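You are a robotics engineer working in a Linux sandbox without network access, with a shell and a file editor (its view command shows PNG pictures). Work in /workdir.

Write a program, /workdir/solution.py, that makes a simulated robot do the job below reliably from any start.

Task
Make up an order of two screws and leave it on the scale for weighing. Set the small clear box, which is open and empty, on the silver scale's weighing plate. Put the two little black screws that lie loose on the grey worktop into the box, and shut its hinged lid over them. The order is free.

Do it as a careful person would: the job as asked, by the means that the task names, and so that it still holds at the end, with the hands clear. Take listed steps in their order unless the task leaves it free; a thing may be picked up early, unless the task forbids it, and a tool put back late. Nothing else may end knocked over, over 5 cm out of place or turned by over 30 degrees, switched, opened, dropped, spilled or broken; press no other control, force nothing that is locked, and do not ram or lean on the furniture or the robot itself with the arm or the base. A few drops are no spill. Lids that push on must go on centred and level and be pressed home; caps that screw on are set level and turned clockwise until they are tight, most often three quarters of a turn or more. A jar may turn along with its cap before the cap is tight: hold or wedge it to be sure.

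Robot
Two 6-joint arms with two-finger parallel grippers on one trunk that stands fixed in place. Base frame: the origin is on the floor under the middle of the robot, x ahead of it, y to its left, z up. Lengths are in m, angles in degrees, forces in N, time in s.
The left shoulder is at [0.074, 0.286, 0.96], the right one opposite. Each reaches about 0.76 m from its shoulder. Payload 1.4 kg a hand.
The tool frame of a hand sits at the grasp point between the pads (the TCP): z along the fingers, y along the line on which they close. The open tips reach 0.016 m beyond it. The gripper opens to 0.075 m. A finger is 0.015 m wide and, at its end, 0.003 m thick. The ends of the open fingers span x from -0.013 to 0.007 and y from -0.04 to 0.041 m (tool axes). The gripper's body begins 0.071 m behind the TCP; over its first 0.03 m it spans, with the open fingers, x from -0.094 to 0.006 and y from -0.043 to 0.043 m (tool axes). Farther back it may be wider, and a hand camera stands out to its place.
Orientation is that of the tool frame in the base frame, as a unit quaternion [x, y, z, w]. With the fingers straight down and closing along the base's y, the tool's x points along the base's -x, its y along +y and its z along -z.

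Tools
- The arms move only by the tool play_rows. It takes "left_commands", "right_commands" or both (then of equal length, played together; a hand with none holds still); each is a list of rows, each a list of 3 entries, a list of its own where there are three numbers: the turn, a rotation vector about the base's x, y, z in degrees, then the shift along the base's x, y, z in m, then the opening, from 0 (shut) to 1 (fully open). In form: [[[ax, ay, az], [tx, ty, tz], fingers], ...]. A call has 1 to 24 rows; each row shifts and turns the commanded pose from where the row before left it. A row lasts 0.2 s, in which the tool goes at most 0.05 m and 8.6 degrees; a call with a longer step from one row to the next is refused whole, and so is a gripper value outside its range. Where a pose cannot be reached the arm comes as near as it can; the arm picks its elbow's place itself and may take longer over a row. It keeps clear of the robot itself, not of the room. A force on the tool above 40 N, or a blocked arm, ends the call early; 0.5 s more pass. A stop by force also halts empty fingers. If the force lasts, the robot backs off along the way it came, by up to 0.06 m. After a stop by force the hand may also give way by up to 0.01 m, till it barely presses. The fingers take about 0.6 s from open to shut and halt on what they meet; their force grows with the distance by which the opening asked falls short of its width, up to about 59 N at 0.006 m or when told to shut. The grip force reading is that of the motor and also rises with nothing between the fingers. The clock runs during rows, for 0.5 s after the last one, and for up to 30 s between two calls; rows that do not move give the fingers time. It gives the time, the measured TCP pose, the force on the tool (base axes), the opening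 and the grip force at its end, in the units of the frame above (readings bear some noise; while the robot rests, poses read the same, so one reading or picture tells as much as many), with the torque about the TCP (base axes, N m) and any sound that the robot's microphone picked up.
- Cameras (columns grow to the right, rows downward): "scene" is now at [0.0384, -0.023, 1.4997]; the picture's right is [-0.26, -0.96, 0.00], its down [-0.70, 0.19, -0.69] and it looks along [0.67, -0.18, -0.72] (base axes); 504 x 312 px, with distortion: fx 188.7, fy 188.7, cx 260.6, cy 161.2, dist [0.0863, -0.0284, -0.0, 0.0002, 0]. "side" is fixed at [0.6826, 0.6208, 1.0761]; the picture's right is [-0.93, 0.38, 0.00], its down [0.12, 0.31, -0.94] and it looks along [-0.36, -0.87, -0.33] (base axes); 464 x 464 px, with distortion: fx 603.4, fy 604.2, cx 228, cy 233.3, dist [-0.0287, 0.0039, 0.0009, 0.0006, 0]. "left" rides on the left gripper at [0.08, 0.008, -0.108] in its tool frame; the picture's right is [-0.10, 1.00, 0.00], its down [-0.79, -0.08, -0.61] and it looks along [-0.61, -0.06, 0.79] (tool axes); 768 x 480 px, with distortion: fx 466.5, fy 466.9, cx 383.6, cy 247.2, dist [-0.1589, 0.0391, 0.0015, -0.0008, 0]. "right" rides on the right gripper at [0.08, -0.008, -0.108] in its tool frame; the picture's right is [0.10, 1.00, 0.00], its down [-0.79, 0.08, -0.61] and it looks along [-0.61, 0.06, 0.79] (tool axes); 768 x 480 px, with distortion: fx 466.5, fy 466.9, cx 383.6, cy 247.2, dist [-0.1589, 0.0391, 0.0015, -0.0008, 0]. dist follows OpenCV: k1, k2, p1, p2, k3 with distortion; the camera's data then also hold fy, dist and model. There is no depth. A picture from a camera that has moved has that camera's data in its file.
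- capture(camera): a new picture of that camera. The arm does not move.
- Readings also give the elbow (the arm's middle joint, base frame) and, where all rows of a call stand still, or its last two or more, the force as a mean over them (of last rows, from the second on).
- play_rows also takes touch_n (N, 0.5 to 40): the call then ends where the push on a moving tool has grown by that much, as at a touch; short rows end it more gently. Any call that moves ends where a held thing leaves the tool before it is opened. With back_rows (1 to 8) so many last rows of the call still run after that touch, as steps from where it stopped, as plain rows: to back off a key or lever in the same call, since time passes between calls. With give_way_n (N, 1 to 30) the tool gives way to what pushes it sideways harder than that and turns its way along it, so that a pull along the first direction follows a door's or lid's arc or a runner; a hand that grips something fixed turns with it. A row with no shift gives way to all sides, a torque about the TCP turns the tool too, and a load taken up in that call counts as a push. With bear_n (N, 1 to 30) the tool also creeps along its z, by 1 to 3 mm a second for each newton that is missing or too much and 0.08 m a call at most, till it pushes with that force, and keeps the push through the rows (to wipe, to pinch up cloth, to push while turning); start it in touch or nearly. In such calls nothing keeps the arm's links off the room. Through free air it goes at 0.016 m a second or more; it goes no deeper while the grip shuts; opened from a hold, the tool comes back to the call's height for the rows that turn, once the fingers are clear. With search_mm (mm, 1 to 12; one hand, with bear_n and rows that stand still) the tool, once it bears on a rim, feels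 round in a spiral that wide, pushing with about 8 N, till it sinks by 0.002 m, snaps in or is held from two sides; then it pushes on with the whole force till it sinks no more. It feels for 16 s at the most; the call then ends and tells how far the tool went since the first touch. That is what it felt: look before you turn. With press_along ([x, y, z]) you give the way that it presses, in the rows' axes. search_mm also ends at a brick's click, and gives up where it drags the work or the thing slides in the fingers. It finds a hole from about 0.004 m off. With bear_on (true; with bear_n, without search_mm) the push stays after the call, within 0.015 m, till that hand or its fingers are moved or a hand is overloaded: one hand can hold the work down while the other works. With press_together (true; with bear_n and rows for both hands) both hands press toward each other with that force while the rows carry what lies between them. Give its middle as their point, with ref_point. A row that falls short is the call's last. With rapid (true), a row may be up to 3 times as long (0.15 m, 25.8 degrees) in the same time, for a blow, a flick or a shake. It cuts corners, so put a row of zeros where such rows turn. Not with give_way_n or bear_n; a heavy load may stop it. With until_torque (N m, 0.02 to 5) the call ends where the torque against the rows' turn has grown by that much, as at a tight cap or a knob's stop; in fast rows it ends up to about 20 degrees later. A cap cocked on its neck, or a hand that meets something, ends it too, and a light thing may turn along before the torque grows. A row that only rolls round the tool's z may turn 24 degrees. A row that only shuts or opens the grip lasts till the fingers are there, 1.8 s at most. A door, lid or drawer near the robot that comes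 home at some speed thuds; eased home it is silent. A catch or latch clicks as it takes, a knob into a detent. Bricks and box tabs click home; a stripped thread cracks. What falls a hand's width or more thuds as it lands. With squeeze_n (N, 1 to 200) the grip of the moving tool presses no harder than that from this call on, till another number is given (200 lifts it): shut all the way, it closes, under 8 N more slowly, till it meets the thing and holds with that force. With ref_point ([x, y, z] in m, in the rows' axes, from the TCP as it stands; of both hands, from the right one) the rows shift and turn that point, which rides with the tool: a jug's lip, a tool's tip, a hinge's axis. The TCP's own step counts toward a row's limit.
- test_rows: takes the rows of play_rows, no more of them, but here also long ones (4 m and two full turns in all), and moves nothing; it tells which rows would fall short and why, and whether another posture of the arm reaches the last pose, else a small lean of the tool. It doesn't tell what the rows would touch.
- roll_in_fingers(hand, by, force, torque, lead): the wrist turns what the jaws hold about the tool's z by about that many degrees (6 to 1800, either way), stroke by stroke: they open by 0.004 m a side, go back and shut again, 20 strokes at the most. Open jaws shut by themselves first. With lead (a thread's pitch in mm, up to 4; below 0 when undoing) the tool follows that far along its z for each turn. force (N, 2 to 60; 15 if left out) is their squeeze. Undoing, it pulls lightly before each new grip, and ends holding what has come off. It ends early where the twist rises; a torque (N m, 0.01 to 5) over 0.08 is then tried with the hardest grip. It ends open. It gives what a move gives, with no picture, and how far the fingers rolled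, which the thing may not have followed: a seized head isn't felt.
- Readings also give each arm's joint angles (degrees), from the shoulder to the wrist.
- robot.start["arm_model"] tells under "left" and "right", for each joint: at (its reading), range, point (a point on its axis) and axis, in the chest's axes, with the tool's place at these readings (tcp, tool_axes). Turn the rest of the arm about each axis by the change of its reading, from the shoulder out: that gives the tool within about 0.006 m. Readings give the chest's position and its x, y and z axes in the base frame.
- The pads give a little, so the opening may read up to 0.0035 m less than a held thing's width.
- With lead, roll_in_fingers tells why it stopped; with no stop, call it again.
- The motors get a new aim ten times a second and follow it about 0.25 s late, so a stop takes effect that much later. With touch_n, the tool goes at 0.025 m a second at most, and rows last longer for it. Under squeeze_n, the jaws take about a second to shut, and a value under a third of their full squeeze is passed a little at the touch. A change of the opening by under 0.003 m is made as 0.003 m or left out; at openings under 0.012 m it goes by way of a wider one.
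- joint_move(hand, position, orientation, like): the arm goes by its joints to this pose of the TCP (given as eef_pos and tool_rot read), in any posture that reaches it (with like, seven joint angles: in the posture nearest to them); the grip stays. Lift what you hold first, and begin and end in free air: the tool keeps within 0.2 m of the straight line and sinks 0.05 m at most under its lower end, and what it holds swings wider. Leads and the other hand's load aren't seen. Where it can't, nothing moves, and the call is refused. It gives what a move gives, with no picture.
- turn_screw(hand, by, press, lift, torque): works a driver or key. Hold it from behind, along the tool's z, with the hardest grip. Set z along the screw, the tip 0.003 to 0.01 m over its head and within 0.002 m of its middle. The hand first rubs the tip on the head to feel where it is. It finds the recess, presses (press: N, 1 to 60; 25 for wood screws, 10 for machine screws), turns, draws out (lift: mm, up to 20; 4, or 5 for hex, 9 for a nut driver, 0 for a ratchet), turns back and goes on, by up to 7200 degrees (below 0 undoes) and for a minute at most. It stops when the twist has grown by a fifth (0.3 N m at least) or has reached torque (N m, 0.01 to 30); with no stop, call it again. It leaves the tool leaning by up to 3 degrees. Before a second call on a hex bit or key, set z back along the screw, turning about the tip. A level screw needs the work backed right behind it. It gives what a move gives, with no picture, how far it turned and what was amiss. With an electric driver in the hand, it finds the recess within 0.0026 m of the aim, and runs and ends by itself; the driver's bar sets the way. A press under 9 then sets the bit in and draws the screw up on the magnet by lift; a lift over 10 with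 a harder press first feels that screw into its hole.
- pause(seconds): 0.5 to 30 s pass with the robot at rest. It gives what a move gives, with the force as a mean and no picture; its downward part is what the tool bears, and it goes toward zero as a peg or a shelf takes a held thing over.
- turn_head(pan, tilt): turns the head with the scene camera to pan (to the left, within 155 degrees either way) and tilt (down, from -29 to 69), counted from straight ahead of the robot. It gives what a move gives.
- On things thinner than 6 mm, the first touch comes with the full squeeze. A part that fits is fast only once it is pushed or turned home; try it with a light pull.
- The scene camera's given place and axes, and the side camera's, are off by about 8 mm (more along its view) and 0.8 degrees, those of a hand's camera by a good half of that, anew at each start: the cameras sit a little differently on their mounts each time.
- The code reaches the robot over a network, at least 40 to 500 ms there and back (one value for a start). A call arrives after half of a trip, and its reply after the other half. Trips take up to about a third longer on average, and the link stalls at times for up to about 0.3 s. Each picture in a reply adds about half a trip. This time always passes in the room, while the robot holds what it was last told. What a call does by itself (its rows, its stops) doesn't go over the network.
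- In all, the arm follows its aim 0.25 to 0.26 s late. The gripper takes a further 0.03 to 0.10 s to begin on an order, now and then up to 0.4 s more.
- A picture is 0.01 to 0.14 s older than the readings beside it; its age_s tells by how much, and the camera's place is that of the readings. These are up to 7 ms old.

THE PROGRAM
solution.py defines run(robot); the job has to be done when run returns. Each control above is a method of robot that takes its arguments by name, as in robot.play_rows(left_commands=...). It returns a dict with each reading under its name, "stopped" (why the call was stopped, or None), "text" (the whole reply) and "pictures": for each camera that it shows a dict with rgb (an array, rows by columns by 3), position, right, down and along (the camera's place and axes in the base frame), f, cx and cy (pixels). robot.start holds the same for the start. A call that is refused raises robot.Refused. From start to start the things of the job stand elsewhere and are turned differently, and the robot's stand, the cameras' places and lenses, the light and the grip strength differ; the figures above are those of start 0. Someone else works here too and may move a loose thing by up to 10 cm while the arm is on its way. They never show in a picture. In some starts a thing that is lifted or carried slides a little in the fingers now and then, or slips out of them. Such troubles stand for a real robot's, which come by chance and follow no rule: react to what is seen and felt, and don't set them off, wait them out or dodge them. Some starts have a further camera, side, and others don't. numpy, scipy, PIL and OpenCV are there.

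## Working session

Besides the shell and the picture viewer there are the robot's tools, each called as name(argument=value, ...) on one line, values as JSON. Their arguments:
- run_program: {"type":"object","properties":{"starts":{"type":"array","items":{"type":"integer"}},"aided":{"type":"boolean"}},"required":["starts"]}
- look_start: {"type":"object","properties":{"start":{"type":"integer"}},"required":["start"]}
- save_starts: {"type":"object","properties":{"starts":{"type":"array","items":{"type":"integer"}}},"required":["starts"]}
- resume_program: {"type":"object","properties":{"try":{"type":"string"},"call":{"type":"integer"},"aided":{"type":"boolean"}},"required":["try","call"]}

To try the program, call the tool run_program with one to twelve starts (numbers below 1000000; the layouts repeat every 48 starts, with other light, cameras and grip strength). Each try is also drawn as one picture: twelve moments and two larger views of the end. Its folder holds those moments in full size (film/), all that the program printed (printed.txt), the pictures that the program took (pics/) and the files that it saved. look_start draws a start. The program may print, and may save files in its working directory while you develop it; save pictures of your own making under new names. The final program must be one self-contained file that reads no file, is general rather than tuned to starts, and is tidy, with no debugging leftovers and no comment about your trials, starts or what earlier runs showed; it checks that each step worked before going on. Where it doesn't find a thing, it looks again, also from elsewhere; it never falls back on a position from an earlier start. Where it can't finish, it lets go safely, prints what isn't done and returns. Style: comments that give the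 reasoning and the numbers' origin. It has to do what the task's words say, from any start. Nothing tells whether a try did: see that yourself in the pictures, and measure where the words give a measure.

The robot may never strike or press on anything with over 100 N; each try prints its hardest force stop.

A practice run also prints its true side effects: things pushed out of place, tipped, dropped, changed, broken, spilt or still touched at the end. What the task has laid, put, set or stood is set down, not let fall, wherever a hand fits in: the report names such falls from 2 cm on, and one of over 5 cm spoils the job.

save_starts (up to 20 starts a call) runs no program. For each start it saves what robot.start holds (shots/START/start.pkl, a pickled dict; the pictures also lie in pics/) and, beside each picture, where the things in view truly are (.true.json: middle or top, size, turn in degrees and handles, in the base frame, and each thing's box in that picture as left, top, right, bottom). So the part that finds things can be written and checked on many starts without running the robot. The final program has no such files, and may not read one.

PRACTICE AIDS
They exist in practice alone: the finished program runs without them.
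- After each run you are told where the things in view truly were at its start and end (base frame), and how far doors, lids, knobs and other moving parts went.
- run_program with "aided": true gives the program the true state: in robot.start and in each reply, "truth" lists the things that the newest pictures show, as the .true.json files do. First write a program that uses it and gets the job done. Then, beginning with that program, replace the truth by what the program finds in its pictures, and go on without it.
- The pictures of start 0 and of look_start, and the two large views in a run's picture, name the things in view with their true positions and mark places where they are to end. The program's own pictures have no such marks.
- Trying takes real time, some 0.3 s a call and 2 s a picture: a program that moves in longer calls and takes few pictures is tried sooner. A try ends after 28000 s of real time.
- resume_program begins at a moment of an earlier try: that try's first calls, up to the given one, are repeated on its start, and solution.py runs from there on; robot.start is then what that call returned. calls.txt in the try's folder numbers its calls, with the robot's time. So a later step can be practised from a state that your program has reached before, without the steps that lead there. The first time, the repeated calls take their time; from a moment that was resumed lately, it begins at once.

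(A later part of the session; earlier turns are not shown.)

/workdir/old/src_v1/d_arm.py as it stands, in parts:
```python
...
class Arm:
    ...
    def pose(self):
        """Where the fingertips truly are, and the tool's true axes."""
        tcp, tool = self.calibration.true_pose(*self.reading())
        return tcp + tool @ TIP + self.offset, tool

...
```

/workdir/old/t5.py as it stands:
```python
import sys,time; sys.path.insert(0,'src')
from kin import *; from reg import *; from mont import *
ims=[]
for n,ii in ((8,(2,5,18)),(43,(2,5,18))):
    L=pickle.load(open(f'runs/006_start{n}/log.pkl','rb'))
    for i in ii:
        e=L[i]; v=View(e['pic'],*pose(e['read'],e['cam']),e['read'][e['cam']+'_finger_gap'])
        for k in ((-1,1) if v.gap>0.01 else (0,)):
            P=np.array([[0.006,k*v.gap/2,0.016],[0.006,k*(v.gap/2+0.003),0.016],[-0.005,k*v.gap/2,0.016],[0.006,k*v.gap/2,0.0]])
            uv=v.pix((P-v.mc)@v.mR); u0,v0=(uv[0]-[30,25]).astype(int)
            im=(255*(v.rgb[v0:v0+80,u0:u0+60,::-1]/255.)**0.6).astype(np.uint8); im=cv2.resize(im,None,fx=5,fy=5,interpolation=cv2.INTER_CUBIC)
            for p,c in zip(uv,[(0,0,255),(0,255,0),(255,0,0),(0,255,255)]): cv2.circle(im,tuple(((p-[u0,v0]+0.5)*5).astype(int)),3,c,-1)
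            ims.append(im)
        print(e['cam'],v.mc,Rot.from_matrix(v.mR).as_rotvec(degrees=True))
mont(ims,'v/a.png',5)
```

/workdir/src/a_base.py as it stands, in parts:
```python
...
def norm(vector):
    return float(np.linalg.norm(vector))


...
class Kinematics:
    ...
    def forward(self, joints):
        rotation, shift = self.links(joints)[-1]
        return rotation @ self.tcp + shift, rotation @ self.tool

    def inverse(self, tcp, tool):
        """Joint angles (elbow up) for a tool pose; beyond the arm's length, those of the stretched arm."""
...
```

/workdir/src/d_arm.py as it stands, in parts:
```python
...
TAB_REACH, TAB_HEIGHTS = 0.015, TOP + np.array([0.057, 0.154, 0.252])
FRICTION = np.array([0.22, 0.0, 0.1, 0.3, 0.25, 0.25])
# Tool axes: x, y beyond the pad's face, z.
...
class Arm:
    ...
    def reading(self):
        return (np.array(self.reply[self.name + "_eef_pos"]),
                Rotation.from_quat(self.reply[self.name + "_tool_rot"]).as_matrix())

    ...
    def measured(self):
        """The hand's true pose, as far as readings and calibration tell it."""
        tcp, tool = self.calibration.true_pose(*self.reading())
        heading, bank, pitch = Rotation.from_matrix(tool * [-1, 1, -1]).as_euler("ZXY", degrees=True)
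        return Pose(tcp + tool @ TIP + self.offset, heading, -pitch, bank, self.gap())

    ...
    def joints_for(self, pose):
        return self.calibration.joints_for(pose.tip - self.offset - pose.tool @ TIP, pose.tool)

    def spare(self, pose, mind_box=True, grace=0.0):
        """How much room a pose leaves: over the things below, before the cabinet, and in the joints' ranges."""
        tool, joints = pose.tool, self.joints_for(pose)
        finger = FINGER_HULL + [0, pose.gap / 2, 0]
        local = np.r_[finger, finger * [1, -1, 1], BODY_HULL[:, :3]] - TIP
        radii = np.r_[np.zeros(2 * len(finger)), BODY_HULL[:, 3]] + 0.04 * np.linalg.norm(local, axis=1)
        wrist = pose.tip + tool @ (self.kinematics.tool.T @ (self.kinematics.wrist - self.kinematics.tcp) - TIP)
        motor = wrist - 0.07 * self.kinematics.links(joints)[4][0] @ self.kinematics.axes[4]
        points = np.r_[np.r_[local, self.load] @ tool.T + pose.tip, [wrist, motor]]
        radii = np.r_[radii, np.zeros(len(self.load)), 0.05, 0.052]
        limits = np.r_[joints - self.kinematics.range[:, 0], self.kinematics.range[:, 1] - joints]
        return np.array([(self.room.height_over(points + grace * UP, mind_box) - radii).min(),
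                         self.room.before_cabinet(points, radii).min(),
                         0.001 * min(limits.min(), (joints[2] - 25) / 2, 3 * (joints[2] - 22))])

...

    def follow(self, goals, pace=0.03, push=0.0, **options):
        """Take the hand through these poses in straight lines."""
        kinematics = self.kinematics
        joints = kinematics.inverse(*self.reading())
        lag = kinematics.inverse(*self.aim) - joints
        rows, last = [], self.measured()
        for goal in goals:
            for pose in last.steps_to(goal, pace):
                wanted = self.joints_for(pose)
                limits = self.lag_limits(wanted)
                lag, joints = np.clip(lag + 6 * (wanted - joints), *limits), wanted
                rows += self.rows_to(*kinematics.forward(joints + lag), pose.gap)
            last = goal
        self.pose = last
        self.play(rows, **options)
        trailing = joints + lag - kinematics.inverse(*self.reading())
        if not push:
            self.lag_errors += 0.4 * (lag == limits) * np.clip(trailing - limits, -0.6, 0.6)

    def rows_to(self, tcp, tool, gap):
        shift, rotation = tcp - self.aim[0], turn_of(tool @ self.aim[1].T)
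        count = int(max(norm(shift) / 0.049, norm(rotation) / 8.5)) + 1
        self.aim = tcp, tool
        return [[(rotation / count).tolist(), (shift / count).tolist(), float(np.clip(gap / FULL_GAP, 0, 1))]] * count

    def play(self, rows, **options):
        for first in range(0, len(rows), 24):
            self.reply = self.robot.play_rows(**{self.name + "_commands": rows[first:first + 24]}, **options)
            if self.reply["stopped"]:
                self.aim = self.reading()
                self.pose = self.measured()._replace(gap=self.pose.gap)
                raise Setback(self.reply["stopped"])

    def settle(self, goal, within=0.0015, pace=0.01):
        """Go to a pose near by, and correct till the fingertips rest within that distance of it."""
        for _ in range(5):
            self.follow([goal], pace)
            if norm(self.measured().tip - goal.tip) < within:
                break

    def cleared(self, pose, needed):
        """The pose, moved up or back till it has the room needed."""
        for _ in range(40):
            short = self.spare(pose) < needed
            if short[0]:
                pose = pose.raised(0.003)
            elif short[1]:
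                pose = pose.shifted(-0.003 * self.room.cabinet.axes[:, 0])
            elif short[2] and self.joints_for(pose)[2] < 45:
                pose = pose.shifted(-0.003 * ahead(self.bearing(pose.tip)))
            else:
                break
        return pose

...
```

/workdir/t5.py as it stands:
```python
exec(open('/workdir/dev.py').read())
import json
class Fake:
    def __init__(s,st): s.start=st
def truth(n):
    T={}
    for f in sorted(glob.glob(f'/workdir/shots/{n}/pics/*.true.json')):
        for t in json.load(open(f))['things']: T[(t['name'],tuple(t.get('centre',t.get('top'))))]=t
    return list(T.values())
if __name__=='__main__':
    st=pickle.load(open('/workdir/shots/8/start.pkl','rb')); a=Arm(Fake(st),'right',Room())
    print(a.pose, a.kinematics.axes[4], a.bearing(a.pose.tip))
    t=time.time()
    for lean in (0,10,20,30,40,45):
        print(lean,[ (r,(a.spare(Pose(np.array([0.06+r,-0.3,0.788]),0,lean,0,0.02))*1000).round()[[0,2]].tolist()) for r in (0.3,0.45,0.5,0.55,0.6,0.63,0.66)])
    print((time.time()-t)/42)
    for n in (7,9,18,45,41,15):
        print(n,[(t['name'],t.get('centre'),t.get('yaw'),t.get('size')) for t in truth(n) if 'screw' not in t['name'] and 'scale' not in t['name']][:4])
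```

```bash
cd /workdir && cat src/b_map.py
```

```text
GRID = 0.001
GRID_X, GRID_Y = np.meshgrid(np.arange(0.24, 0.82, GRID), np.arange(-0.38, 0.40, GRID))
GRID_POINTS = np.dstack([GRID_X, GRID_Y, np.full_like(GRID_X, TOP)]).astype(np.float32)


class View:
    """A hand camera's picture, with the best estimate of where it was taken from."""

    def __init__(self, picture, calibration, gap, loaded=False):
        self.rgb, self.calibration, self.gap, self.loaded = picture["rgb"], calibration, gap, loaded
        self.focal = picture["f"]
        self.matrix = np.array([[picture["f"], 0, picture["cx"]],
                                [0, picture.get("fy", picture["f"]), picture["cy"]], [0, 0, 1.0]])
        self.distortion = np.array(picture.get("dist", [0] * 5), float)
        place, axes = camera_pose(picture)
        tool = axes @ calibration.given_axes.T
        self.joints = calibration.kinematics.inverse(place - tool @ calibration.given_place, tool)
        self.moments = calibration.kinematics.weight_moments(self.joints)
        self.place, self.axes = self.predicted(calibration.errors)
        self.grey = np.log(self.rgb.astype(np.float32).mean(2) + 8)
        self.mask_hand(8)
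        self.matches = 0

    def predicted(self, errors):
        """The camera's pose by the arm's calibration alone."""
        tcp, tool = self.calibration.kinematics.forward(self.joints + self.calibration.slack(self.moments, errors))
        place, axes = self.calibration.mount(errors)
        return tcp + tool @ place, tool @ axes

    def pixels(self, seen):
        """Pixels of points given in the camera's axes."""
        depth = np.maximum(seen[..., 2], 1e-4)
        x, y = np.clip(seen[..., 0] / depth, -1.4, 1.4), np.clip(seen[..., 1] / depth, -1.4, 1.4)
        k1, k2, p1, p2, k3 = self.distortion.tolist()
        (fx, _, cx), (_, fy, cy), _ = self.matrix.tolist()
        r = x * x + y * y
        gain = 1 + r * (k1 + r * (k2 + r * k3))
        return np.stack([fx * (x * gain + 2 * p1 * x * y + p2 * (r + 2 * x * x)) + cx,
                         fy * (y * gain + p1 * (r + 2 * y * y) + 2 * p2 * x * y) + cy], -1)

    def project(self, points):
        return self.pixels((points - self.place.astype(points.dtype)) @ self.axes.astype(points.dtype))

    def back_project(self, pixels, height):
        flat = cv2.undistortPointsIter(np.asarray(pixels, float).reshape(-1, 1, 2), self.matrix, self.distortion,
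                                       None, None, (cv2.TERM_CRITERIA_COUNT, 20, 0))[:, 0]
        return hit_plane(self.place, self.axes, np.c_[flat, np.ones(len(flat))], height)

    def mask_hand(self, margin):
        """Mark the pixels that the fingers and the gripper's body leave free."""
        place, axes = self.calibration.mount()
        tip = [(x, y, z) for x, y, z in FINGER[1:7]]
        root = [(0.006, 0, -0.008), (0.006, 0.0067, -0.008), (0.008, 0.027, -0.048), (0.008, 0.027, -0.066),
                (0.008, 0, -0.066), (-0.0157, 0, 0.005), (-0.08, 0, -0.06), (-0.08, 0.027, -0.06)]
        parts = [(np.array(part) + [0, self.gap / 2, 0]) * [1, side, 1] for part in (tip, root) for side in (-1, 1)]
        parts.append(np.array([(x, y, z) for x in (0.008, -0.05) for y in (-0.065, 0.065) for z in (-0.056, -0.09)]))
        free = np.ones(self.grey.shape, np.uint8)
        for part in parts:
            cv2.fillConvexPoly(free, cv2.convexHull(self.pixels((part - place) @ axes).astype(np.int32)), 0)
        self.free = cv2.erode(free, disc(margin))

    def flatten(self):
        """Lay the picture flat on the worktop and keep only its speckle."""
        pixels = self.project(GRID_POINTS)
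        distance = np.linalg.norm(GRID_POINTS - self.place.astype(np.float32), axis=2)
        pixel_size = distance / np.float32(self.focal)
        self.seen = cv2.remap(self.free, pixels, None, cv2.INTER_NEAREST) > 0
        self.seen &= pixel_size * distance / (self.place[2] - TOP) < 3 * GRID
        near = np.clip(2 - pixel_size / (0.3 * GRID), 0, 1)
        fine, coarse = (cv2.remap(blur(self.grey, s), pixels, None, cv2.INTER_LINEAR) for s in (0.7, 2.0))
        weight = self.seen.astype(np.float32)
        flat = (fine + (coarse - fine) * near) * weight
        band = (blur(flat, 0.7) / (blur(weight, 0.7) + 1e-6) - blur(flat, 2.5) / (blur(weight, 2.5) + 1e-6)) * weight
        self.speckle = band / (np.sqrt(blur(band * band, 4)) + np.float32(0.005))
        energy = np.sqrt(blur(band * band, 4))
        self.worktop = self.seen & (energy > 0.008) & (energy < 0.05)
        self.flattened_from = self.place.copy(), self.axes.copy()

    def rays_of(self, cells):
        points = np.c_[GRID_X[0, 0] + cells[:, 0] * GRID, GRID_Y[0, 0] + cells[:, 1] * GRID, np.full(len(cells), TOP)]
        seen = (points - self.flattened_from[0]) @ self.flattened_from[1]
        return seen / seen[:, 2:]


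def hit_plane(place, axes, rays, height):
    directions = rays @ axes.T
    return place + directions * ((height - place[2]) / np.minimum(directions[:, 2], -1e-3))[:, None]


def sample(image, pixels, order=1):
    return map_coordinates(image, [pixels[..., 1], pixels[..., 0]], order=order)


def climb(score, start, steps):
    """The nearest maximum of a score, and its value."""
    start, steps = np.asarray(start, float), np.asarray(steps, float)
    simplex = np.r_[np.zeros((1, len(start))), np.eye(len(start))]
    best = minimize(lambda x: -score(start + x * steps), simplex[0], method="Nelder-Mead",
                    options=dict(initial_simplex=simplex, xatol=0.05, fatol=1e-3))
    return start + best.x * steps, -best.fun


def measure_fingertips(views):
    """Fit the fingers' outline to one hand's pictures: that gives the camera's true seat."""
    calibration = views[0].calibration
    share = np.linspace(0.12, 0.88, 5)[:, None, None]
    points = (FINGER[:-1] + share * np.diff(FINGER, axis=0)).reshape(-1, 3)
    along = np.tile(np.diff(FINGER, axis=0), (len(share), 1)) * 0.01
    edges = []
    for view in views:
        smooth = blur(view.grey, 1.0)
        slopes = cv2.Sobel(smooth, -1, 1, 0) / 8, cv2.Sobel(smooth, -1, 0, 1) / 8
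        for side in (-1, 1):
            outline = (points + [0, view.gap / 2, 0]) * [1, side, 1]
            seen = (outline - calibration.given_place) @ calibration.given_axes
            step = view.pixels(seen + (along * [side, 1, side]) @ calibration.given_axes) - view.pixels(seen)
            outward = np.c_[-step[:, 1], step[:, 0]] / np.linalg.norm(step, axis=1)[:, None]
            edges.append((view, seen, outward, slopes))

    def score(shift, order=1):
        total = 0
        for view, seen, outward, slopes in edges:
            pixels = view.pixels(seen + shift[..., None, :])
            rise = sample(slopes[0], pixels, order) * outward[:, 0] + sample(slopes[1], pixels, order) * outward[:, 1]
            total = total + np.tanh(np.maximum(rise, -0.5 * rise) / 0.06).mean(-1)
        return total / len(edges)

    across = np.arange(-16, 16.1, 0.7)
    shifts = np.stack(np.meshgrid(across, across, np.arange(-15, 15.1, 3)), -1).reshape(-1, 3) * 1e-3
    shift, quality = climb(score, shifts[np.argmax(score(shifts, 0))], [3e-4, 3e-4, 1e-3])
    calibration.tip_seen = (TIP - calibration.given_place) @ calibration.given_axes + shift
    return quality


def match_speckle(a, b, reach):
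    """Rays of both views to the same worktop spots, searched within reach cells."""
    half, pitch = 12, 14
    inside = cv2.erode(a.seen.astype(np.uint8), np.ones((2 * half + 1,) * 2, np.uint8), borderValue=0) > 0
    pad = reach + half
    other = cv2.copyMakeBorder(b.speckle, pad, pad, pad, pad, cv2.BORDER_CONSTANT)
    pairs = []
    for i, j in np.argwhere((inside & b.seen)[::pitch, ::pitch]) * pitch:
        patch = a.speckle[i - half:i + half + 1, j - half:j + half + 1]
        likeness = cv2.matchTemplate(other[i:i + 2 * pad + 1, j:j + 2 * pad + 1], patch, cv2.TM_CCOEFF_NORMED)
        _, peak, _, (u, v) = cv2.minMaxLoc(likeness)
        if peak < 0.45 or min(u, v) < 1 or max(u, v) > 2 * reach - 1:
            continue
        row, column = likeness[v, u - 1:u + 2].copy(), likeness[v - 1:v + 2, u].copy()
        likeness[max(v - 3, 0):v + 4, max(u - 3, 0):u + 4] = 0
        if likeness.max() < 0.8 * peak:
            du, dv = ((s[2] - s[0]) / (2 * (2 * s[1] - s[0] - s[2]) + 1e-6) for s in (row, column))
            pairs.append([j, i, j + u - reach + du, i + v - reach + dv])
    if len(pairs) < 8:
        return None
    pairs = np.array(pairs)
    _, agree = cv2.findHomography(pairs[:, :2], pairs[:, 2:], cv2.RANSAC, 1.0)
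    pairs = pairs[agree[:, 0] > 0]
    return (a.rays_of(pairs[:, :2]), b.rays_of(pairs[:, 2:])) if len(pairs) >= 8 else None


class WorktopMap:
    """Ties all pictures together by the worktop's speckle, and calibrates both arms with them."""

    def __init__(self, calibrations):
        self.calibrations, self.views, self.links = calibrations, [], []

    def begin(self, views):
        self.views = list(views)
        for reach in (45, 8):
            for view in views:
                view.flatten()
            self.links = []
            for k, view in enumerate(views):
                self.link(view, views[:k], reach, len(views))
            self.adjust(views)
        for view in views:
            view.flatten()

    def add(self, view):
        known = [v for v in self.views if v.matches >= 60 and norm(v.place - view.place) > 0.05]
        self.views.append(view)
        for reach in (20, 6):
            self.links = [link for link in self.links if link[0] is not view]
            view.flatten()
            self.link(view, known, reach, 3)
            self.adjust([view])
        view.flatten()

    def link(self, view, others, reach, most):
        view.matches = 0
        for other in sorted(others, key=lambda v: -np.count_nonzero(v.seen & view.seen))[:most]:
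            rays = match_speckle(view, other, reach)
            if rays:
                self.links.append((view, other, *rays))
                view.matches += len(rays[0])
                other.matches += len(rays[0])

    def adjust(self, views):
        """Gauss-Newton over these views' poses and both arms' calibration."""
        size = len(Calibration.SPREAD)
        slots = {c: np.arange(size) + size * k for k, c in enumerate(self.calibrations)}
        slots.update({v: np.arange(6) + size * len(self.calibrations) + 6 * k for k, v in enumerate(views)})
        count = size * len(self.calibrations) + 6 * len(views)
        unit = np.array([0.001] * 3 + [0.2] * 3)

        def nudged(view, step):
            step = step * unit
            return view.place + step[:3], turn(step[3:]) @ view.axes

        def accumulate(residual, owners, sizes, softness):
            """Add one group of residuals, with numeric derivatives and outliers weighed down."""
            zero = np.zeros(sum(sizes))
            value = residual(*np.split(zero, sizes[:1]))
            active = np.concatenate([np.full(n, o in slots) for o, n in zip(owners, sizes)])
            index = np.concatenate([slots[o] for o in owners if o in slots])
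            slope = np.array([residual(*np.split(step * 0.01, sizes[:1])) - value
                              for step in np.eye(len(zero))[active]]) / 0.01
            weight = 1 / np.sqrt(1 + (value / softness) ** 2)
            normal[np.ix_(index, index)] += (slope * weight) @ slope.T
            gradient[index] += (slope * weight) @ value

        for _ in range(12):
            normal, gradient = np.zeros((count, count)), np.zeros(count)
            for calibration in self.calibrations:
                normal[slots[calibration], slots[calibration]] += 1
                gradient[slots[calibration]] += calibration.errors / calibration.SPREAD
            for view in self.views:
                def off_model(errors, step):
                    place, axes = nudged(view, step)
                    expected = view.predicted(view.calibration.errors + errors * Calibration.SPREAD)
                    off = np.r_[(place - expected[0]) / 0.0005, turn_of(axes @ expected[1].T) / 0.2]
                    return off / (5 if view.loaded else 1)
                if view.matches or view in slots:
                    accumulate(off_model, (view.calibration, view), (size, 6), 3.0)
            for a, b, rays_a, rays_b in self.links:
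                def mismatch(step_a, step_b):
                    pose_a, pose_b = nudged(a, step_a), nudged(b, step_b)
                    in_b = (hit_plane(*pose_a, rays_a, TOP) - pose_b[0]) @ pose_b[1]
                    in_a = (hit_plane(*pose_b, rays_b, TOP) - pose_a[0]) @ pose_a[1]
                    return np.r_[in_b / in_b[:, 2:] - rays_b, in_a / in_a[:, 2:] - rays_a][:, :2].ravel() * a.focal / 1.5
                if a in slots or b in slots:
                    accumulate(mismatch, (a, b), (6, 6), 0.7)
            change = -np.linalg.solve(normal, gradient)
            for calibration in self.calibrations:
                calibration.errors += change[slots[calibration]] * calibration.SPREAD
            for view in views:
                view.place, view.axes = nudged(view, change[slots[view]])
            if np.abs(change).max() < 0.05:
                break
```

```bash
cd /workdir && cat src/c_find.py
```

```text
PLATE = TOP + 0.018
SCALE_HALF = np.array([0.110, 0.085])
PAN_MIDDLE = np.array([0.018, 0.0, 0.0])
BOX_HALF = np.array([0.0305, 0.0165])
BOX_HEIGHT = 0.011
HINGE = np.array([0.0, 0.017, 0.012])
LID_WIDTH = 0.034
LID_OPEN = 150.0
SCREW_AXIS = 0.0025


class Place:
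    """Where a thing stands: the point under its middle, and its turn about the vertical."""

    def __init__(self, x, y, z, yaw, score=0.0):
        self.point, self.yaw, self.score = np.array([x, y, z]), wrap(yaw), score
        self.axes = turn([0, 0, yaw])

    def to_world(self, points):
        return np.asarray(points) @ self.axes.T + self.point

    def to_local(self, points):
        return (np.asarray(points) - self.point) @ self.axes


def along_lines(corners, spacing, closed=True):
    """Points along a polygon's sides, each with the side's direction (rows of six)."""
    corners = np.array(corners, float)
    rows = []
    for a, b in zip(corners, np.roll(corners, -1, 0) if closed else corners[1:]):
        count = max(1, round(norm(b - a) / spacing))
        rows += [np.r_[a + (b - a) * (k + 0.5) / count, (b - a) / norm(b - a)] for k in range(count)]
    return np.array(rows)


def rectangle(half, z, middle=(0, 0)):
    return [(middle[0] + i * half[0], middle[1] + j * half[1], z) for i, j in ((1, 1), (-1, 1), (-1, -1), (1, -1))]


def scale_outline(spacing):
    radius = 0.02
    angles = np.radians([90 * k + a for k in range(4) for a in (0, 30, 60, 90)])
    middles = np.repeat(rectangle(SCALE_HALF - radius, 0), 4, axis=0)
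    ring = np.radians(np.arange(0, 360, 45))
    return np.r_[along_lines(middles + radius * np.c_[np.cos(angles), np.sin(angles), 0 * angles], spacing * 2),
                 along_lines(rectangle((0.0125, 0.0305), 0, (-0.086, 0)), spacing),
                 along_lines([-0.086, -0.055, 0] + 0.0085 * np.c_[np.cos(ring), np.sin(ring), 0 * ring], spacing)]


def lid_point(angle, out, along=0.0):
    """A point of the lid, so far out from the hinge, in the box's own axes."""
    return HINGE + [along, -out * np.cos(np.radians(angle)), out * np.sin(np.radians(angle))]


def tray_outline(spacing):
    return np.r_[along_lines(rectangle(BOX_HALF, BOX_HEIGHT - 0.0005), spacing),
                 along_lines(rectangle(BOX_HALF, 0.0008), spacing * 1.5)]


def lid_outline(angle, spacing):
    corners = [lid_point(angle, out, side * BOX_HALF[0])
               for out, side in ((0.001, 1), (LID_WIDTH, 1), (LID_WIDTH, -1), (0.001, -1))]
    return along_lines(corners, spacing, closed=False)


def edge_field(view, distance):
    """Edges as complex numbers: strength up to 1, angle twice the edge's direction."""
    smooth = blur(view.grey, np.clip(0.0008 * view.focal / distance, 1.0, 2.5))
    slope = cv2.Sobel(smooth, -1, 1, 0) / 8 + 1j * cv2.Sobel(smooth, -1, 0, 1) / 8
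    return -slope ** 2 / (np.abs(slope) ** 2 + 0.025 ** 2) * view.free


def ridge_field(view, distance):
    """The same for the clear box, whose edges show as thin bluish lines or, in flat light, as faint steps."""
    sigma = np.clip(0.0005 * view.focal / distance, 1.1, 2.2)
    colours = np.log(view.rgb.astype(np.float32) + 10)
    smooth = blur(colours[..., 2] - 0.5 * colours[..., 0], sigma)
    xx, yy, xy = (cv2.Sobel(smooth, -1, *order) * sigma ** 2 / 4 for order in ((2, 0), (0, 2), (1, 1)))
    bend = (xx - yy) + 2j * xy
    slope = (cv2.Sobel(smooth, -1, 1, 0) + 1j * cv2.Sobel(smooth, -1, 0, 1)) * sigma / 8
    field = bend * np.clip(-(xx + yy) / (np.abs(bend) + 1e-6), 0, 1) - 0.25 * slope ** 2 / (np.abs(slope) + 1e-6)
    return field / (np.abs(field) + 1e-6) * np.tanh(np.abs(field) / 0.012) * view.free


class Evidence:
    """How well lines in space agree with the edges or ridges of some pictures."""

    def __init__(self, views, field_of, near):
        self.views = views
        fields = [field_of(v, norm(v.place - near)) for v in views]
        self.fields = [np.dstack([f.real, f.imag, v.free]).astype(np.float32) for f, v in zip(fields, views)]

    def at(self, points, directions):
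        """Agreement (-1 to 1) of each line piece, and the number of pictures that show it."""
        total, shown = 0, 0
        for view, field in zip(self.views, self.fields):
            pixels = view.project(points)
            step = view.project(points + 0.001 * directions) - pixels
            step = step[..., 0] + 1j * step[..., 1]
            values = np.stack([sample(field[..., k], pixels) for k in range(3)], -1)
            total = total + ((values[..., 0] + 1j * values[..., 1]) * np.conj(step) / (step + 1e-9)).real
            shown = shown + values[..., 2]
        return total, shown

    def score(self, outline, place):
        total, shown = self.at(place.to_world(outline[:, :3]), outline[:, 3:] @ place.axes.T)
        return np.mean((total - 0.1 * shown) / np.maximum(shown, 1) ** 0.7) / max(shown.max(), 1) ** 0.3

    def refine(self, outline, place):
        z = place.point[2]
        best, score = climb(lambda p: self.score(outline, Place(p[0], p[1], z, p[2])),
                            [*place.point[:2], place.yaw], [0.001, 0.001, 1.5])
        return Place(best[0], best[1], z, best[2], score)

    def search(self, outline, low, high, z, yaws, cell, keep=5):
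        """The likeliest places of an outline whose middle lies between two corners of the floor plan."""
        border = int(np.linalg.norm(outline[:, :2], axis=1).max() / cell) + 2
        xs, ys = (np.arange(a - border * cell, b + border * cell, cell) for a, b in zip(low, high))
        plan = np.dstack([*np.meshgrid(xs, ys), np.zeros((len(ys), len(xs)))]).astype(np.float32)
        fields = [blur(f, 0.8) for f in self.fields]
        layers, maps = {}, {}

        def agreement(height, heading, rise):
            if height not in layers:
                points = plan + np.float32([0, 0, z + height * 0.002])
                layers[height] = []
                for view, field in zip(self.views, fields):
                    pixels = view.project(points)
                    steps = [(view.project(points + 0.002 * e) - pixels).view(np.complex64)[..., 0]
                             for e in np.eye(3, dtype=np.float32)]
                    layers[height].append((cv2.remap(field, pixels, None, cv2.INTER_LINEAR), steps))
            if (height, heading, rise) not in maps:
                direction = turn([0, 0, heading * 15]) @ turn([0, -rise * 15, 0])[:, 0]
                total, shown = 0, 0
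                for values, steps in layers[height]:
                    step = sum(float(d) * s for d, s in zip(direction, steps))
                    total = total + ((values[..., 0] + 1j * values[..., 1]) * np.conj(step) / (step + 1e-9)).real
                    shown = shown + values[..., 2]
                maps[height, heading, rise] = total / np.maximum(shown, 1) ** 0.7
            return maps[height, heading, rise]

        rows, columns = len(ys) - 2 * border, len(xs) - 2 * border
        found = []
        for yaw in yaws:
            axes, total = turn([0, 0, yaw]), np.zeros((rows, columns), np.float32)
            for point, direction in zip(outline[:, :3] @ axes.T, outline[:, 3:] @ axes.T):
                rise = round(np.degrees(np.arcsin(direction[2])) / 15)
                heading = round(np.degrees(np.arctan2(direction[1], direction[0])) / 15) % (24 if rise else 12)
                j, i = np.round(point[:2] / cell).astype(int) + border
                total += agreement(round(point[2] / 0.002), heading, rise)[i:i + rows, j:j + columns]
            _, peak, _, (j, i) = cv2.minMaxLoc(total)
            found.append(Place(xs[j + border], ys[i + border], z, yaw, peak))
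        distinct = []
        for place in sorted(found, key=lambda p: -p.score):
            if all(norm(place.point - p.point) > 4 * cell or abs(wrap(place.yaw - p.yaw)) > 10 for p in distinct):
                distinct.append(place)
        return distinct[:keep]


WORK_LOW, WORK_HIGH = np.array([0.28, -0.34]), np.array([0.76, 0.36])


def find_scale(views):
    evidence = Evidence(views, edge_field, np.array([0.5, 0, PLATE]))
    guesses = evidence.search(scale_outline(0.008), WORK_LOW + 0.08, WORK_HIGH - 0.08, PLATE, range(0, 360, 3), 0.002)
    return max((evidence.refine(scale_outline(0.004), g) for g in guesses), key=lambda p: p.score)


def scale_is_missing(view, scale):
    """Whether a picture that takes in a good part of the scale's place lacks its edges there."""
    evidence, outline = Evidence([view], edge_field, scale.point), scale_outline(0.004)
    place = evidence.refine(outline, scale)
    total, shown = evidence.at(place.to_world(outline[:, :3]), outline[:, 3:] @ place.axes.T)
    return shown.mean() > 0.3 and (total.sum() < 0.3 * shown.sum() or norm(place.point - scale.point) > 0.015)


def box_outline(angle, spacing):
    return np.r_[tray_outline(spacing), lid_outline(angle, spacing)]


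def find_box(views, low, high, z, yaws=range(0, 360, 4), angle=LID_OPEN, cell=0.0015):
    evidence = Evidence(views, ridge_field, np.r_[(low + high) / 2, z])
    guesses = evidence.search(box_outline(angle, 0.006), low, high, z, yaws, cell)
    return sorted((evidence.refine(box_outline(angle, 0.003), g) for g in guesses), key=lambda p: -p.score)


def refind_box(views, box, reach, angles=(LID_OPEN,)):
    """The box within that reach of its last place, and which of these lid angles fits best."""
    evidence = Evidence(views, ridge_field, box.point)
    outline = box_outline(angles[0], 0.005) if len(angles) == 1 else tray_outline(0.004)
    low, high = box.point[:2] - reach, box.point[:2] + reach
    best = None
    for guess in evidence.search(outline, low, high, box.point[2], box.yaw + np.arange(-24, 25, 3), 0.001, 3):
        guess = evidence.refine(outline, guess)
        angle = max(angles, key=lambda a: evidence.score(lid_outline(a, 0.003), guess))
        guess = evidence.refine(box_outline(angle, 0.003), guess)
        if best is None or guess.score > best[0].score:
            best = guess, angle
    return best


def find_cabinet(views, scale):
    """The foot of the blue cabinet's front, its x axis pointing into the cabinet; None if it isn't seen."""
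    feet = []
    for view in views:
        if view.matches < 60:
            continue
        pixels = view.project(GRID_POINTS)
        colours = blur(np.log(view.rgb.astype(np.float32) + 6), 1.0)
        blue = cv2.remap(colours[..., 2] - colours[..., 0], pixels, None, cv2.INTER_LINEAR)
        blue = (blue > np.median(blue[view.worktop]) + 0.35) & (cv2.remap(view.free, pixels, None, cv2.INTER_NEAREST) > 0)
        blue &= ~hidden_by_scale(view, scale, GRID_POINTS, 0.004)
        blue = cv2.morphologyEx(blue.astype(np.uint8), cv2.MORPH_OPEN, np.ones((5, 5), np.uint8)) > 0
        rows = np.flatnonzero(blue.any(1))[::4]
        feet += [(GRID_X[0, j], GRID_Y[i, 0]) for i, j in zip(rows, blue[rows].argmax(1))]
    if len(feet) < 15:
        return None
    fronts = []
    for yaw in np.arange(-60, 60.1, 0.5):
        inward = turn([0, 0, yaw])[:2, 0]
        depth = np.sort(np.array(feet) @ inward)
        support = np.searchsorted(depth, depth + 0.005) - np.arange(len(depth)) * 1.5
        fronts.append(Place(*inward * depth[support.argmax()], TOP, yaw, support.max()))
    best = max(fronts, key=lambda front: front.score)
    if best.score < 12:
        return None
    local = best.to_local(np.c_[feet, np.full(len(feet), TOP)])
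    (depth, slope), _ = climb(lambda p: np.exp(-((local[:, 0] - p[0] - p[1] * local[:, 1]) / 0.002) ** 2).sum(),
                              [0.002, 0], [0.001, 0.005])
    return Place(*best.to_world([depth, 0, 0]), best.yaw - np.degrees(slope))


def scale_distance(scale, points):
    """How far points lie outside the scale's rounded footprint (negative inside)."""
    beyond = np.abs(scale.to_local(points)[..., :2]) - (SCALE_HALF - 0.02)
    return np.linalg.norm(np.maximum(beyond, 0), axis=-1) + np.minimum(beyond.max(-1), 0) - 0.02


def hidden_by_scale(view, scale, points, margin):
    """Whether worktop points lie under the scale or, as this view looks, behind it."""
    raised = view.place + (points - view.place) * (view.place[2] - PLATE) / (view.place[2] - points[..., 2:])
    return np.minimum(scale_distance(scale, points), scale_distance(scale, raised)) < margin


def darkness(view):
    """How much darker each pixel is than its surroundings, from 0 to 1."""
    bright = blur(view.rgb.astype(np.float32).mean(2), 0.8)
    around = cv2.morphologyEx(cv2.morphologyEx(bright, cv2.MORPH_OPEN, disc(3)), cv2.MORPH_CLOSE, disc(11))
    return np.clip(1 - (bright + 2) / (around + 2), 0, 1)


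def screw_shape(view, place, origin, size, fine=3):
    """A lying M3 x 8 screw's silhouette in a window of the picture."""
    ring = np.radians(np.arange(0, 360, 30))
    shape = np.zeros((size * fine, size * fine), np.uint8)
    for ends, radius in (((-0.0055, -0.0025), 0.00275), ((-0.0025, 0.0055), 0.0015)):
        points = [(x, radius * np.cos(a), SCREW_AXIS - 0.1 * x + radius * np.sin(a)) for x in ends for a in ring]
        pixels = (view.project(place.to_world(points)) - origin + 0.5) * fine - 0.5
        cv2.fillConvexPoly(shape, cv2.convexHull(np.round(pixels).astype(np.int32)), 255)
    return blur(cv2.resize(shape, (size, size), interpolation=cv2.INTER_AREA).astype(np.float32) / 255, 1.0)


def fit_screw(view, dark, pixel, z):
    """The screw that best explains a dark spot; its score is the likeness, up to 1."""
    point = view.back_project([pixel], z + SCREW_AXIS)[0]
    half = int(0.009 * view.focal / norm(point - view.place)) + 3
    slack = half // 2 + 1
    origin = np.round(pixel) - half
    window = cv2.getRectSubPix(dark, (2 * (half + slack) + 1,) * 2, tuple((origin + half).astype(float)))
    best = None
    for yaws in (np.arange(0, 360, 20), np.array([-10, -5, 5, 10])):
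        for yaw in yaws + (best.yaw if best else 0):
            shape = screw_shape(view, Place(*point[:2], z, yaw), origin, 2 * half + 1)
            _, likeness, _, shift = cv2.minMaxLoc(cv2.matchTemplate(window, shape, cv2.TM_CCOEFF_NORMED))
            if best is None or likeness > best.score:
                middle = view.back_project([pixel + np.array(shift) - slack], z + SCREW_AXIS)[0]
                best = Place(*middle[:2], z, yaw, likeness)
    return best


def spot_screws(view, z, allowed):
    """Screws lying by themselves on the level z, at points that pass the test given; the likeliest first."""
    dark = darkness(view)
    count, labels, stats, middles = cv2.connectedComponentsWithStats((dark > 0.4).astype(np.uint8))
    points = view.back_project(middles, z + SCREW_AXIS)
    found = []
    for k in np.flatnonzero(allowed(points[1:])) + 1 if count > 1 else ():
        left, top, width, height, area = stats[k]
        pixel_size = norm(points[k] - view.place) / view.focal
        if not (8e-6 < area * pixel_size ** 2 < 9e-5 and max(width, height) * pixel_size < 0.018):
            continue
        if view.free[labels == k].mean() < 0.7:
            continue
        spot = (labels == k).astype(np.uint8)
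        ring = (cv2.dilate(spot, disc(6)) > cv2.dilate(spot, disc(2))) & (view.free > 0)
        # The corner of a shadow is no darker than the rest of it; a screw is darker than all around it.
        contrast = np.percentile(view.grey[ring], 15) - np.percentile(view.grey[spot > 0], 25)
        if contrast > 0.2:
            found.append(fit_screw(view, dark, middles[k], z))
    return sorted((screw for screw in found if screw.score > 0.7), key=lambda screw: -screw.score)
```

```bash
cd /workdir && python3 - <<'E'
import re
p='src/d_arm.py'; s=open(p).read()
s=s.replace("""FRICTION = np""","""STRETCHED = 50
FRICTION = np""")
s=s.replace("(joints[2] - 25) / 2, 3 * (joints[2] - 22))])","(joints[2] - 30) / 2, 3 * (joints[2] - 26))])")
s=s.replace("""    def follow(self, goals, pace=0.03, push=0.0, **options):""","""    def follow(self, goals, pace=0.03, push=False, **options):""")
s=s.replace("""        rows, last = [], self.measured()
""","""        rows, last, swung = [], self.measured(), 0
""")
s=s.replace("""                lag, joints = np.clip(lag + 6 * (wanted - joints), *limits), wanted
                rows += self.rows_to(*kinematics.forward(joints + lag), pose.gap)
""","""                swing = abs(min(wanted[2], STRETCHED) - min(joints[2], STRETCHED))
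                lag, joints = np.clip(lag + 6 * (wanted - joints), *limits), wanted
                rows += self.rows_to(*kinematics.forward(joints + lag), pose.gap, swing / 2)
                swung += swing
""")
s=s.replace("""        self.play(rows, **options)
        trailing = joints + lag - kinematics.inverse(*self.reading())
        if not push:
            self.lag_errors""","""        self.play(rows, **options)
        if not push:
            if swung > 4:
                self.reply = self.robot.pause(seconds=1.5)
            trailing = joints + lag - kinematics.inverse(*self.reading())
            self.lag_errors""")
s=s.replace("""    def rows_to(self, tcp, tool, gap):""","""    def rows_to(self, tcp, tool, gap, slow=0.0):""")
s=s.replace("norm(rotation) / 8.5)) + 1","norm(rotation) / 8.5, slow)) + 1")
s=s.replace("self.joints_for(pose)[2] < 45:","self.joints_for(pose)[2] < STRETCHED:")
s=s.replace("""        for _ in range(5):
            self.follow([goal], pace)""","""        for _ in range(4):
            self.follow([goal], pace)""")
open(p,'w').write(s)
E
python3 build.py; cat t17.py; cat t6.py; cat t18.py; cat dev.py
```

```text
exec(open('/workdir/t6.py').read().split("if __name__=='__main__':\n  for")[0])
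from collections import Counter
C=Counter()
for n in range(48):
    st=pickle.load(open(f'/workdir/shots/{n}/start.pkl','rb')); room=Room(); arms=[Arm(Fake(st),h,room) for h in('right','left')]
    room.scale,box,scr,room.cabinet=layout(n)
    for s in scr:
        P=plan_screw(arms,s)
        if not P.arm: print(n,'NONE',s.point,s.yaw); continue
        C[P.pose.lean,P.goal]+=1
        if not P.goal or P.pose.lean>28 or P.cost>6: print(n,s.point[:2],s.yaw,P.arm.name,round(P.cost,1),P.pose.lean,P.goal,round(wrap(P.pose.heading-s.yaw+90*P.goal,180)),room.before_cabinet(s.point[None]))
print(sorted(C.items()))
exec(open('/workdir/t5.py').read().split("if __name__")[0])
def layout(n):
    T=truth(n); g=lambda k:[t for t in T if t['name']==k]
    sc=g('kitchen scale')[0]; scale=Place(*sc['centre'][:2],PLATE,sc['yaw']+90)
    b=g('clear screw box')[0]; box=Place(*b['centre'][:2],TOP,b['yaw'])
    scr=[Place(*t['centre'][:2],TOP,t['yaw']) for t in g('motor screw') if t['centre'][2]<0.79]
    inw=scale.axes[:,0]; d=max(scale.point@inw+0.115,box.point@inw+0.045)
    if abs(scale.yaw)<1: d=min(x for x in (0.645,0.695,0.745) if x>=d)
    for t in T:
        if 'cabinet drawer' in t['name']: d=np.array(t['centre'])[:2]@inw[:2]-0.07
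        if t['name']=='top drawer' and abs(scale.yaw)<1: d=t['centre'][0]+0.134
    d={18:0.545,45:0.595,7:0.745}.get(n,d)
    return scale,box,scr,Place(*(inw*d)[:2],TOP,scale.yaw)
if __name__=='__main__':
  for n in (map(int,sys.argv[1:]) if sys.argv[1:] else range(48)):
    st=pickle.load(open(f'/workdir/shots/{n}/start.pkl','rb')); room=Room(); arms=[Arm(Fake(st),h,room) for h in('right','left')]
    room.scale,box,scr,room.cabinet=layout(n); t=time.time(); room.box=box
    S=plan_stand(arms,room.scale,box); dt=time.time()-t
    if S.goal is None: print(n,'NO STAND'); continue
    C=plan_carry(plan_grips(arms,box),box,S.goal); F=plan_fold(arms,S.goal); D=[plan_reach([a],S.goal.point,0.013) for a in arms]
    f=lambda P:f"{P.arm.name[0]} h{P.pose.heading:.0f} l{P.pose.lean} c{P.cost:.1f}" if P.arm else 'NONE'
    out=f"{n} {dt:.0f}s off{((room.scale.to_local(S.goal.point)-PAN_MIDDLE)[:2]*1000).round().astype(int)} y{S.goal.yaw:.0f} carry {f(C)} {'L' if C.goal>0.01 else ''} fold {f(F)} drop {[p.pose and p.pose.lean for p in D]}"
    room.box=S.goal
    for s in scr:
        P=plan_screw(arms,s); out+=f" | {f(P)}"+(f" a{wrap(P.pose.heading-s.yaw+90*P.goal,180):.0f} {'' if P.goal else 'ACROSS'}" if P.arm else '')
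    print(out,flush=True)
exec(open('/workdir/t6.py').read().split("if __name__=='__main__':\n  for")[0])
rng=np.random.default_rng(int(sys.argv[1])); what=sys.argv[2]
from collections import Counter
C=Counter()
for n in range(48):
    T=truth(n); top=[t for t in T if t['name']=='top drawer']
    if not top: continue
    st=pickle.load(open(f'/workdir/shots/{n}/start.pkl','rb')); room=Room(); arms=[Arm(Fake(st),h,room) for h in('right','left')]
    room.scale,box,scr,room.cabinet=layout(n); mid=room.cabinet.to_local([*top[0]['centre'][:2],TOP])[1]
    def ok(P,m):
        l=room.cabinet.to_local(P); return (l[:,0]<-m).all() and (l[:,0]>-0.33).all() and (abs(l[:,1]-mid)<0.245).all() and (scale_distance(room.scale,P)>m).all()
    def moved(p,pts,m):
        while 1:
            q=Place(*(p.point+rng.uniform(0.04,0.1)*ahead(rng.uniform(0,360))),p.yaw+rng.uniform(-50,50))
            if ok(q.to_world(pts),m): return q
    if what=='box':
      for _ in range(2):
        room.box=b=moved(box,np.r_[rectangle(BOX_HALF,0),[lid_point(150,LID_WIDTH,s*0.03) for s in(-1,1)]],0.005)
        S=plan_stand(arms,room.scale,b); k='none' if not S.goal else 'two' if plan_fold(arms,S.goal).cost>SECOND_CARRY else 'ok'
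        c=plan_carry(plan_grips(arms,b),b,S.goal).cost if S.goal else 25
        if k=='ok' and c>8: k='hard'
        C[k]+=1
        if k!='ok': print(n,k,round(c,1),b.point[:2],round(b.yaw),'cab',round(-room.cabinet.to_local(b.point)[0],3),'scale',round(scale_distance(room.scale,b.point),3),'grips',len(plan_grips(arms,b)),flush=True)
    else:
      for s in scr:
       for _ in range(3):
        q=moved(s,np.zeros((1,3)),0.008); P=plan_screw(arms,q); k='none' if not P.arm else 'across' if not P.goal else 'hard' if P.cost>9 else 'ok'; C[k]+=1
        if k=='none': print(n,k,q.point[:2],round(q.yaw),'cab',round(-room.cabinet.to_local(q.point)[0],3),'scale',round(scale_distance(room.scale,q.point),3),flush=True)
print(C)
import pickle,sys,time,glob,os
from mont import mont
for f in sorted(glob.glob('/workdir/src/[a-y]_*.py')): exec(compile(open(f).read(),f,'exec'))
_run=globals().get('run')
RESUME=None
exec(open('/workdir/src/z_tap.py').read())
np.set_printoptions(precision=2,suppress=True,linewidth=220)
def getlog(t): return pickle.load(open(sorted(glob.glob(f'/workdir/runs/{t}*'))[0]+'/log.pkl','rb'))
def replayer(t,loud=True):
    L=getlog(t); tap=Tap(None,L,len(L)-1); tap.loud=loud
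    return tap
def ortho(V,z,xr,yr,res,grid=0.02):
    X,Y=np.meshgrid(np.arange(*xr,res),np.arange(*yr,res)); P=np.dstack([X,Y,np.full_like(X,z)]).astype(np.float32)
    acc=0;w=0
    for v in V:
        uv=v.project(P); m=cv2.remap(v.free,uv,None,0).astype(float)[...,None]
        acc=acc+m*cv2.remap(v.rgb[...,::-1].copy(),uv,None,cv2.INTER_CUBIC); w=w+m
    im=(255*(acc/np.maximum(w,1)/255)**0.7).astype(np.uint8)
    if grid:
        for x in np.arange(np.ceil(xr[0]/grid)*grid,xr[1]-res,grid):
            for y in np.arange(np.ceil(yr[0]/grid)*grid,yr[1]-res,grid):
                cv2.circle(im,(int(round((x-xr[0])/res)),int(round((y-yr[0])/res))),1,(0,0,255) if abs(x*10-round(x*10))<1e-6 or abs(y*10-round(y*10))<1e-6 else (0,255,0),-1)
    return im
def overlay(v,P,size=400,span=0.06,c=None,gamma=0.7,dots=True):
    X=P.mean(0) if c is None else c; m=v.project(X); w=span*v.focal/np.linalg.norm(X-v.place); k=size/2/w
    A=np.array([[k,0,size/2-k*m[0]],[0,k,size/2-k*m[1]]])
    im=cv2.warpAffine((255*(v.rgb[...,::-1]/255.)**gamma).astype(np.uint8),A,(size,size),flags=cv2.INTER_CUBIC)
    if dots:
        for p in v.project(P): cv2.circle(im,tuple(np.round(A@np.r_[p,1]).astype(int)),1,(0,0,255),-1)
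    return im
def finger_points(v):
    place,axes=v.calibration.mount()
    share=np.linspace(0,1,4)[:,None,None]
    pts=(FINGER[:-1]+share*np.diff(FINGER,axis=0)).reshape(-1,3)
    pts=np.concatenate([(pts+[0,v.gap/2,0])*[1,s,1] for s in(-1,1)])
    return ((pts-place)@axes)@v.axes.T+v.place
def pic(L,k,cam=None,gamma=0.7):
    p=L[k][2]['pictures']; p=p[cam or list(p)[0]]
    return (255*(p['rgb'][...,::-1]/255.)**gamma).astype(np.uint8)
```

```bash
cd /workdir && (python3 t17.py > /tmp/t17.txt 2>&1 &) ; timeout 560 python3 t6.py | cut -c1-150 | awk '{c=0; for(i=1;i<=NF;i++) if($i ~ /^c[0-9]/){v=substr($i,2)+0; if(v>c)c=v}; if(c>4.5 || /NO/) print}'; cat /tmp/t17.txt
```

```text
18 2s off[-12 -14] y150 carry r h-49 l45 c5.2 L fold l h-30 l34 c0.6 drop [45, 28] | l h-39 l5 c1.5 a0  | l h20 l28 c3.7 a-0 
41 3s off[-12   0] y-135 carry r h18 l40 c1.0  fold r h45 l40 c1.3 drop [40, 28] | r h-15 l5 c1.2 a0  | l h0 l40 c12.2 a10 ACROSS
45 9s off[-22   0] y150 carry r h-58 l40 c6.4 L fold l h-30 l45 c1.8 drop [40, 45] | r h96 l5 c1.2 a0  | l h-30 l45 c6.3 a5 
7 [0.66 0.2 ] -104.0 left 3.9 34 True 0 [0.07]
31 [ 0.62 -0.12] -99.0 right 4.3 34 True 5 [0.06]
41 [0.63 0.25] 170.0 left 12.2 40 False 10 [0.05]
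45 [0.71 0.19] 55.0 left 6.3 45 True 5 [0.21]
[((5, True), 69), ((12, True), 8), ((20, True), 7), ((28, True), 5), ((34, True), 2), ((40, False), 1), ((45, True), 1)]
```

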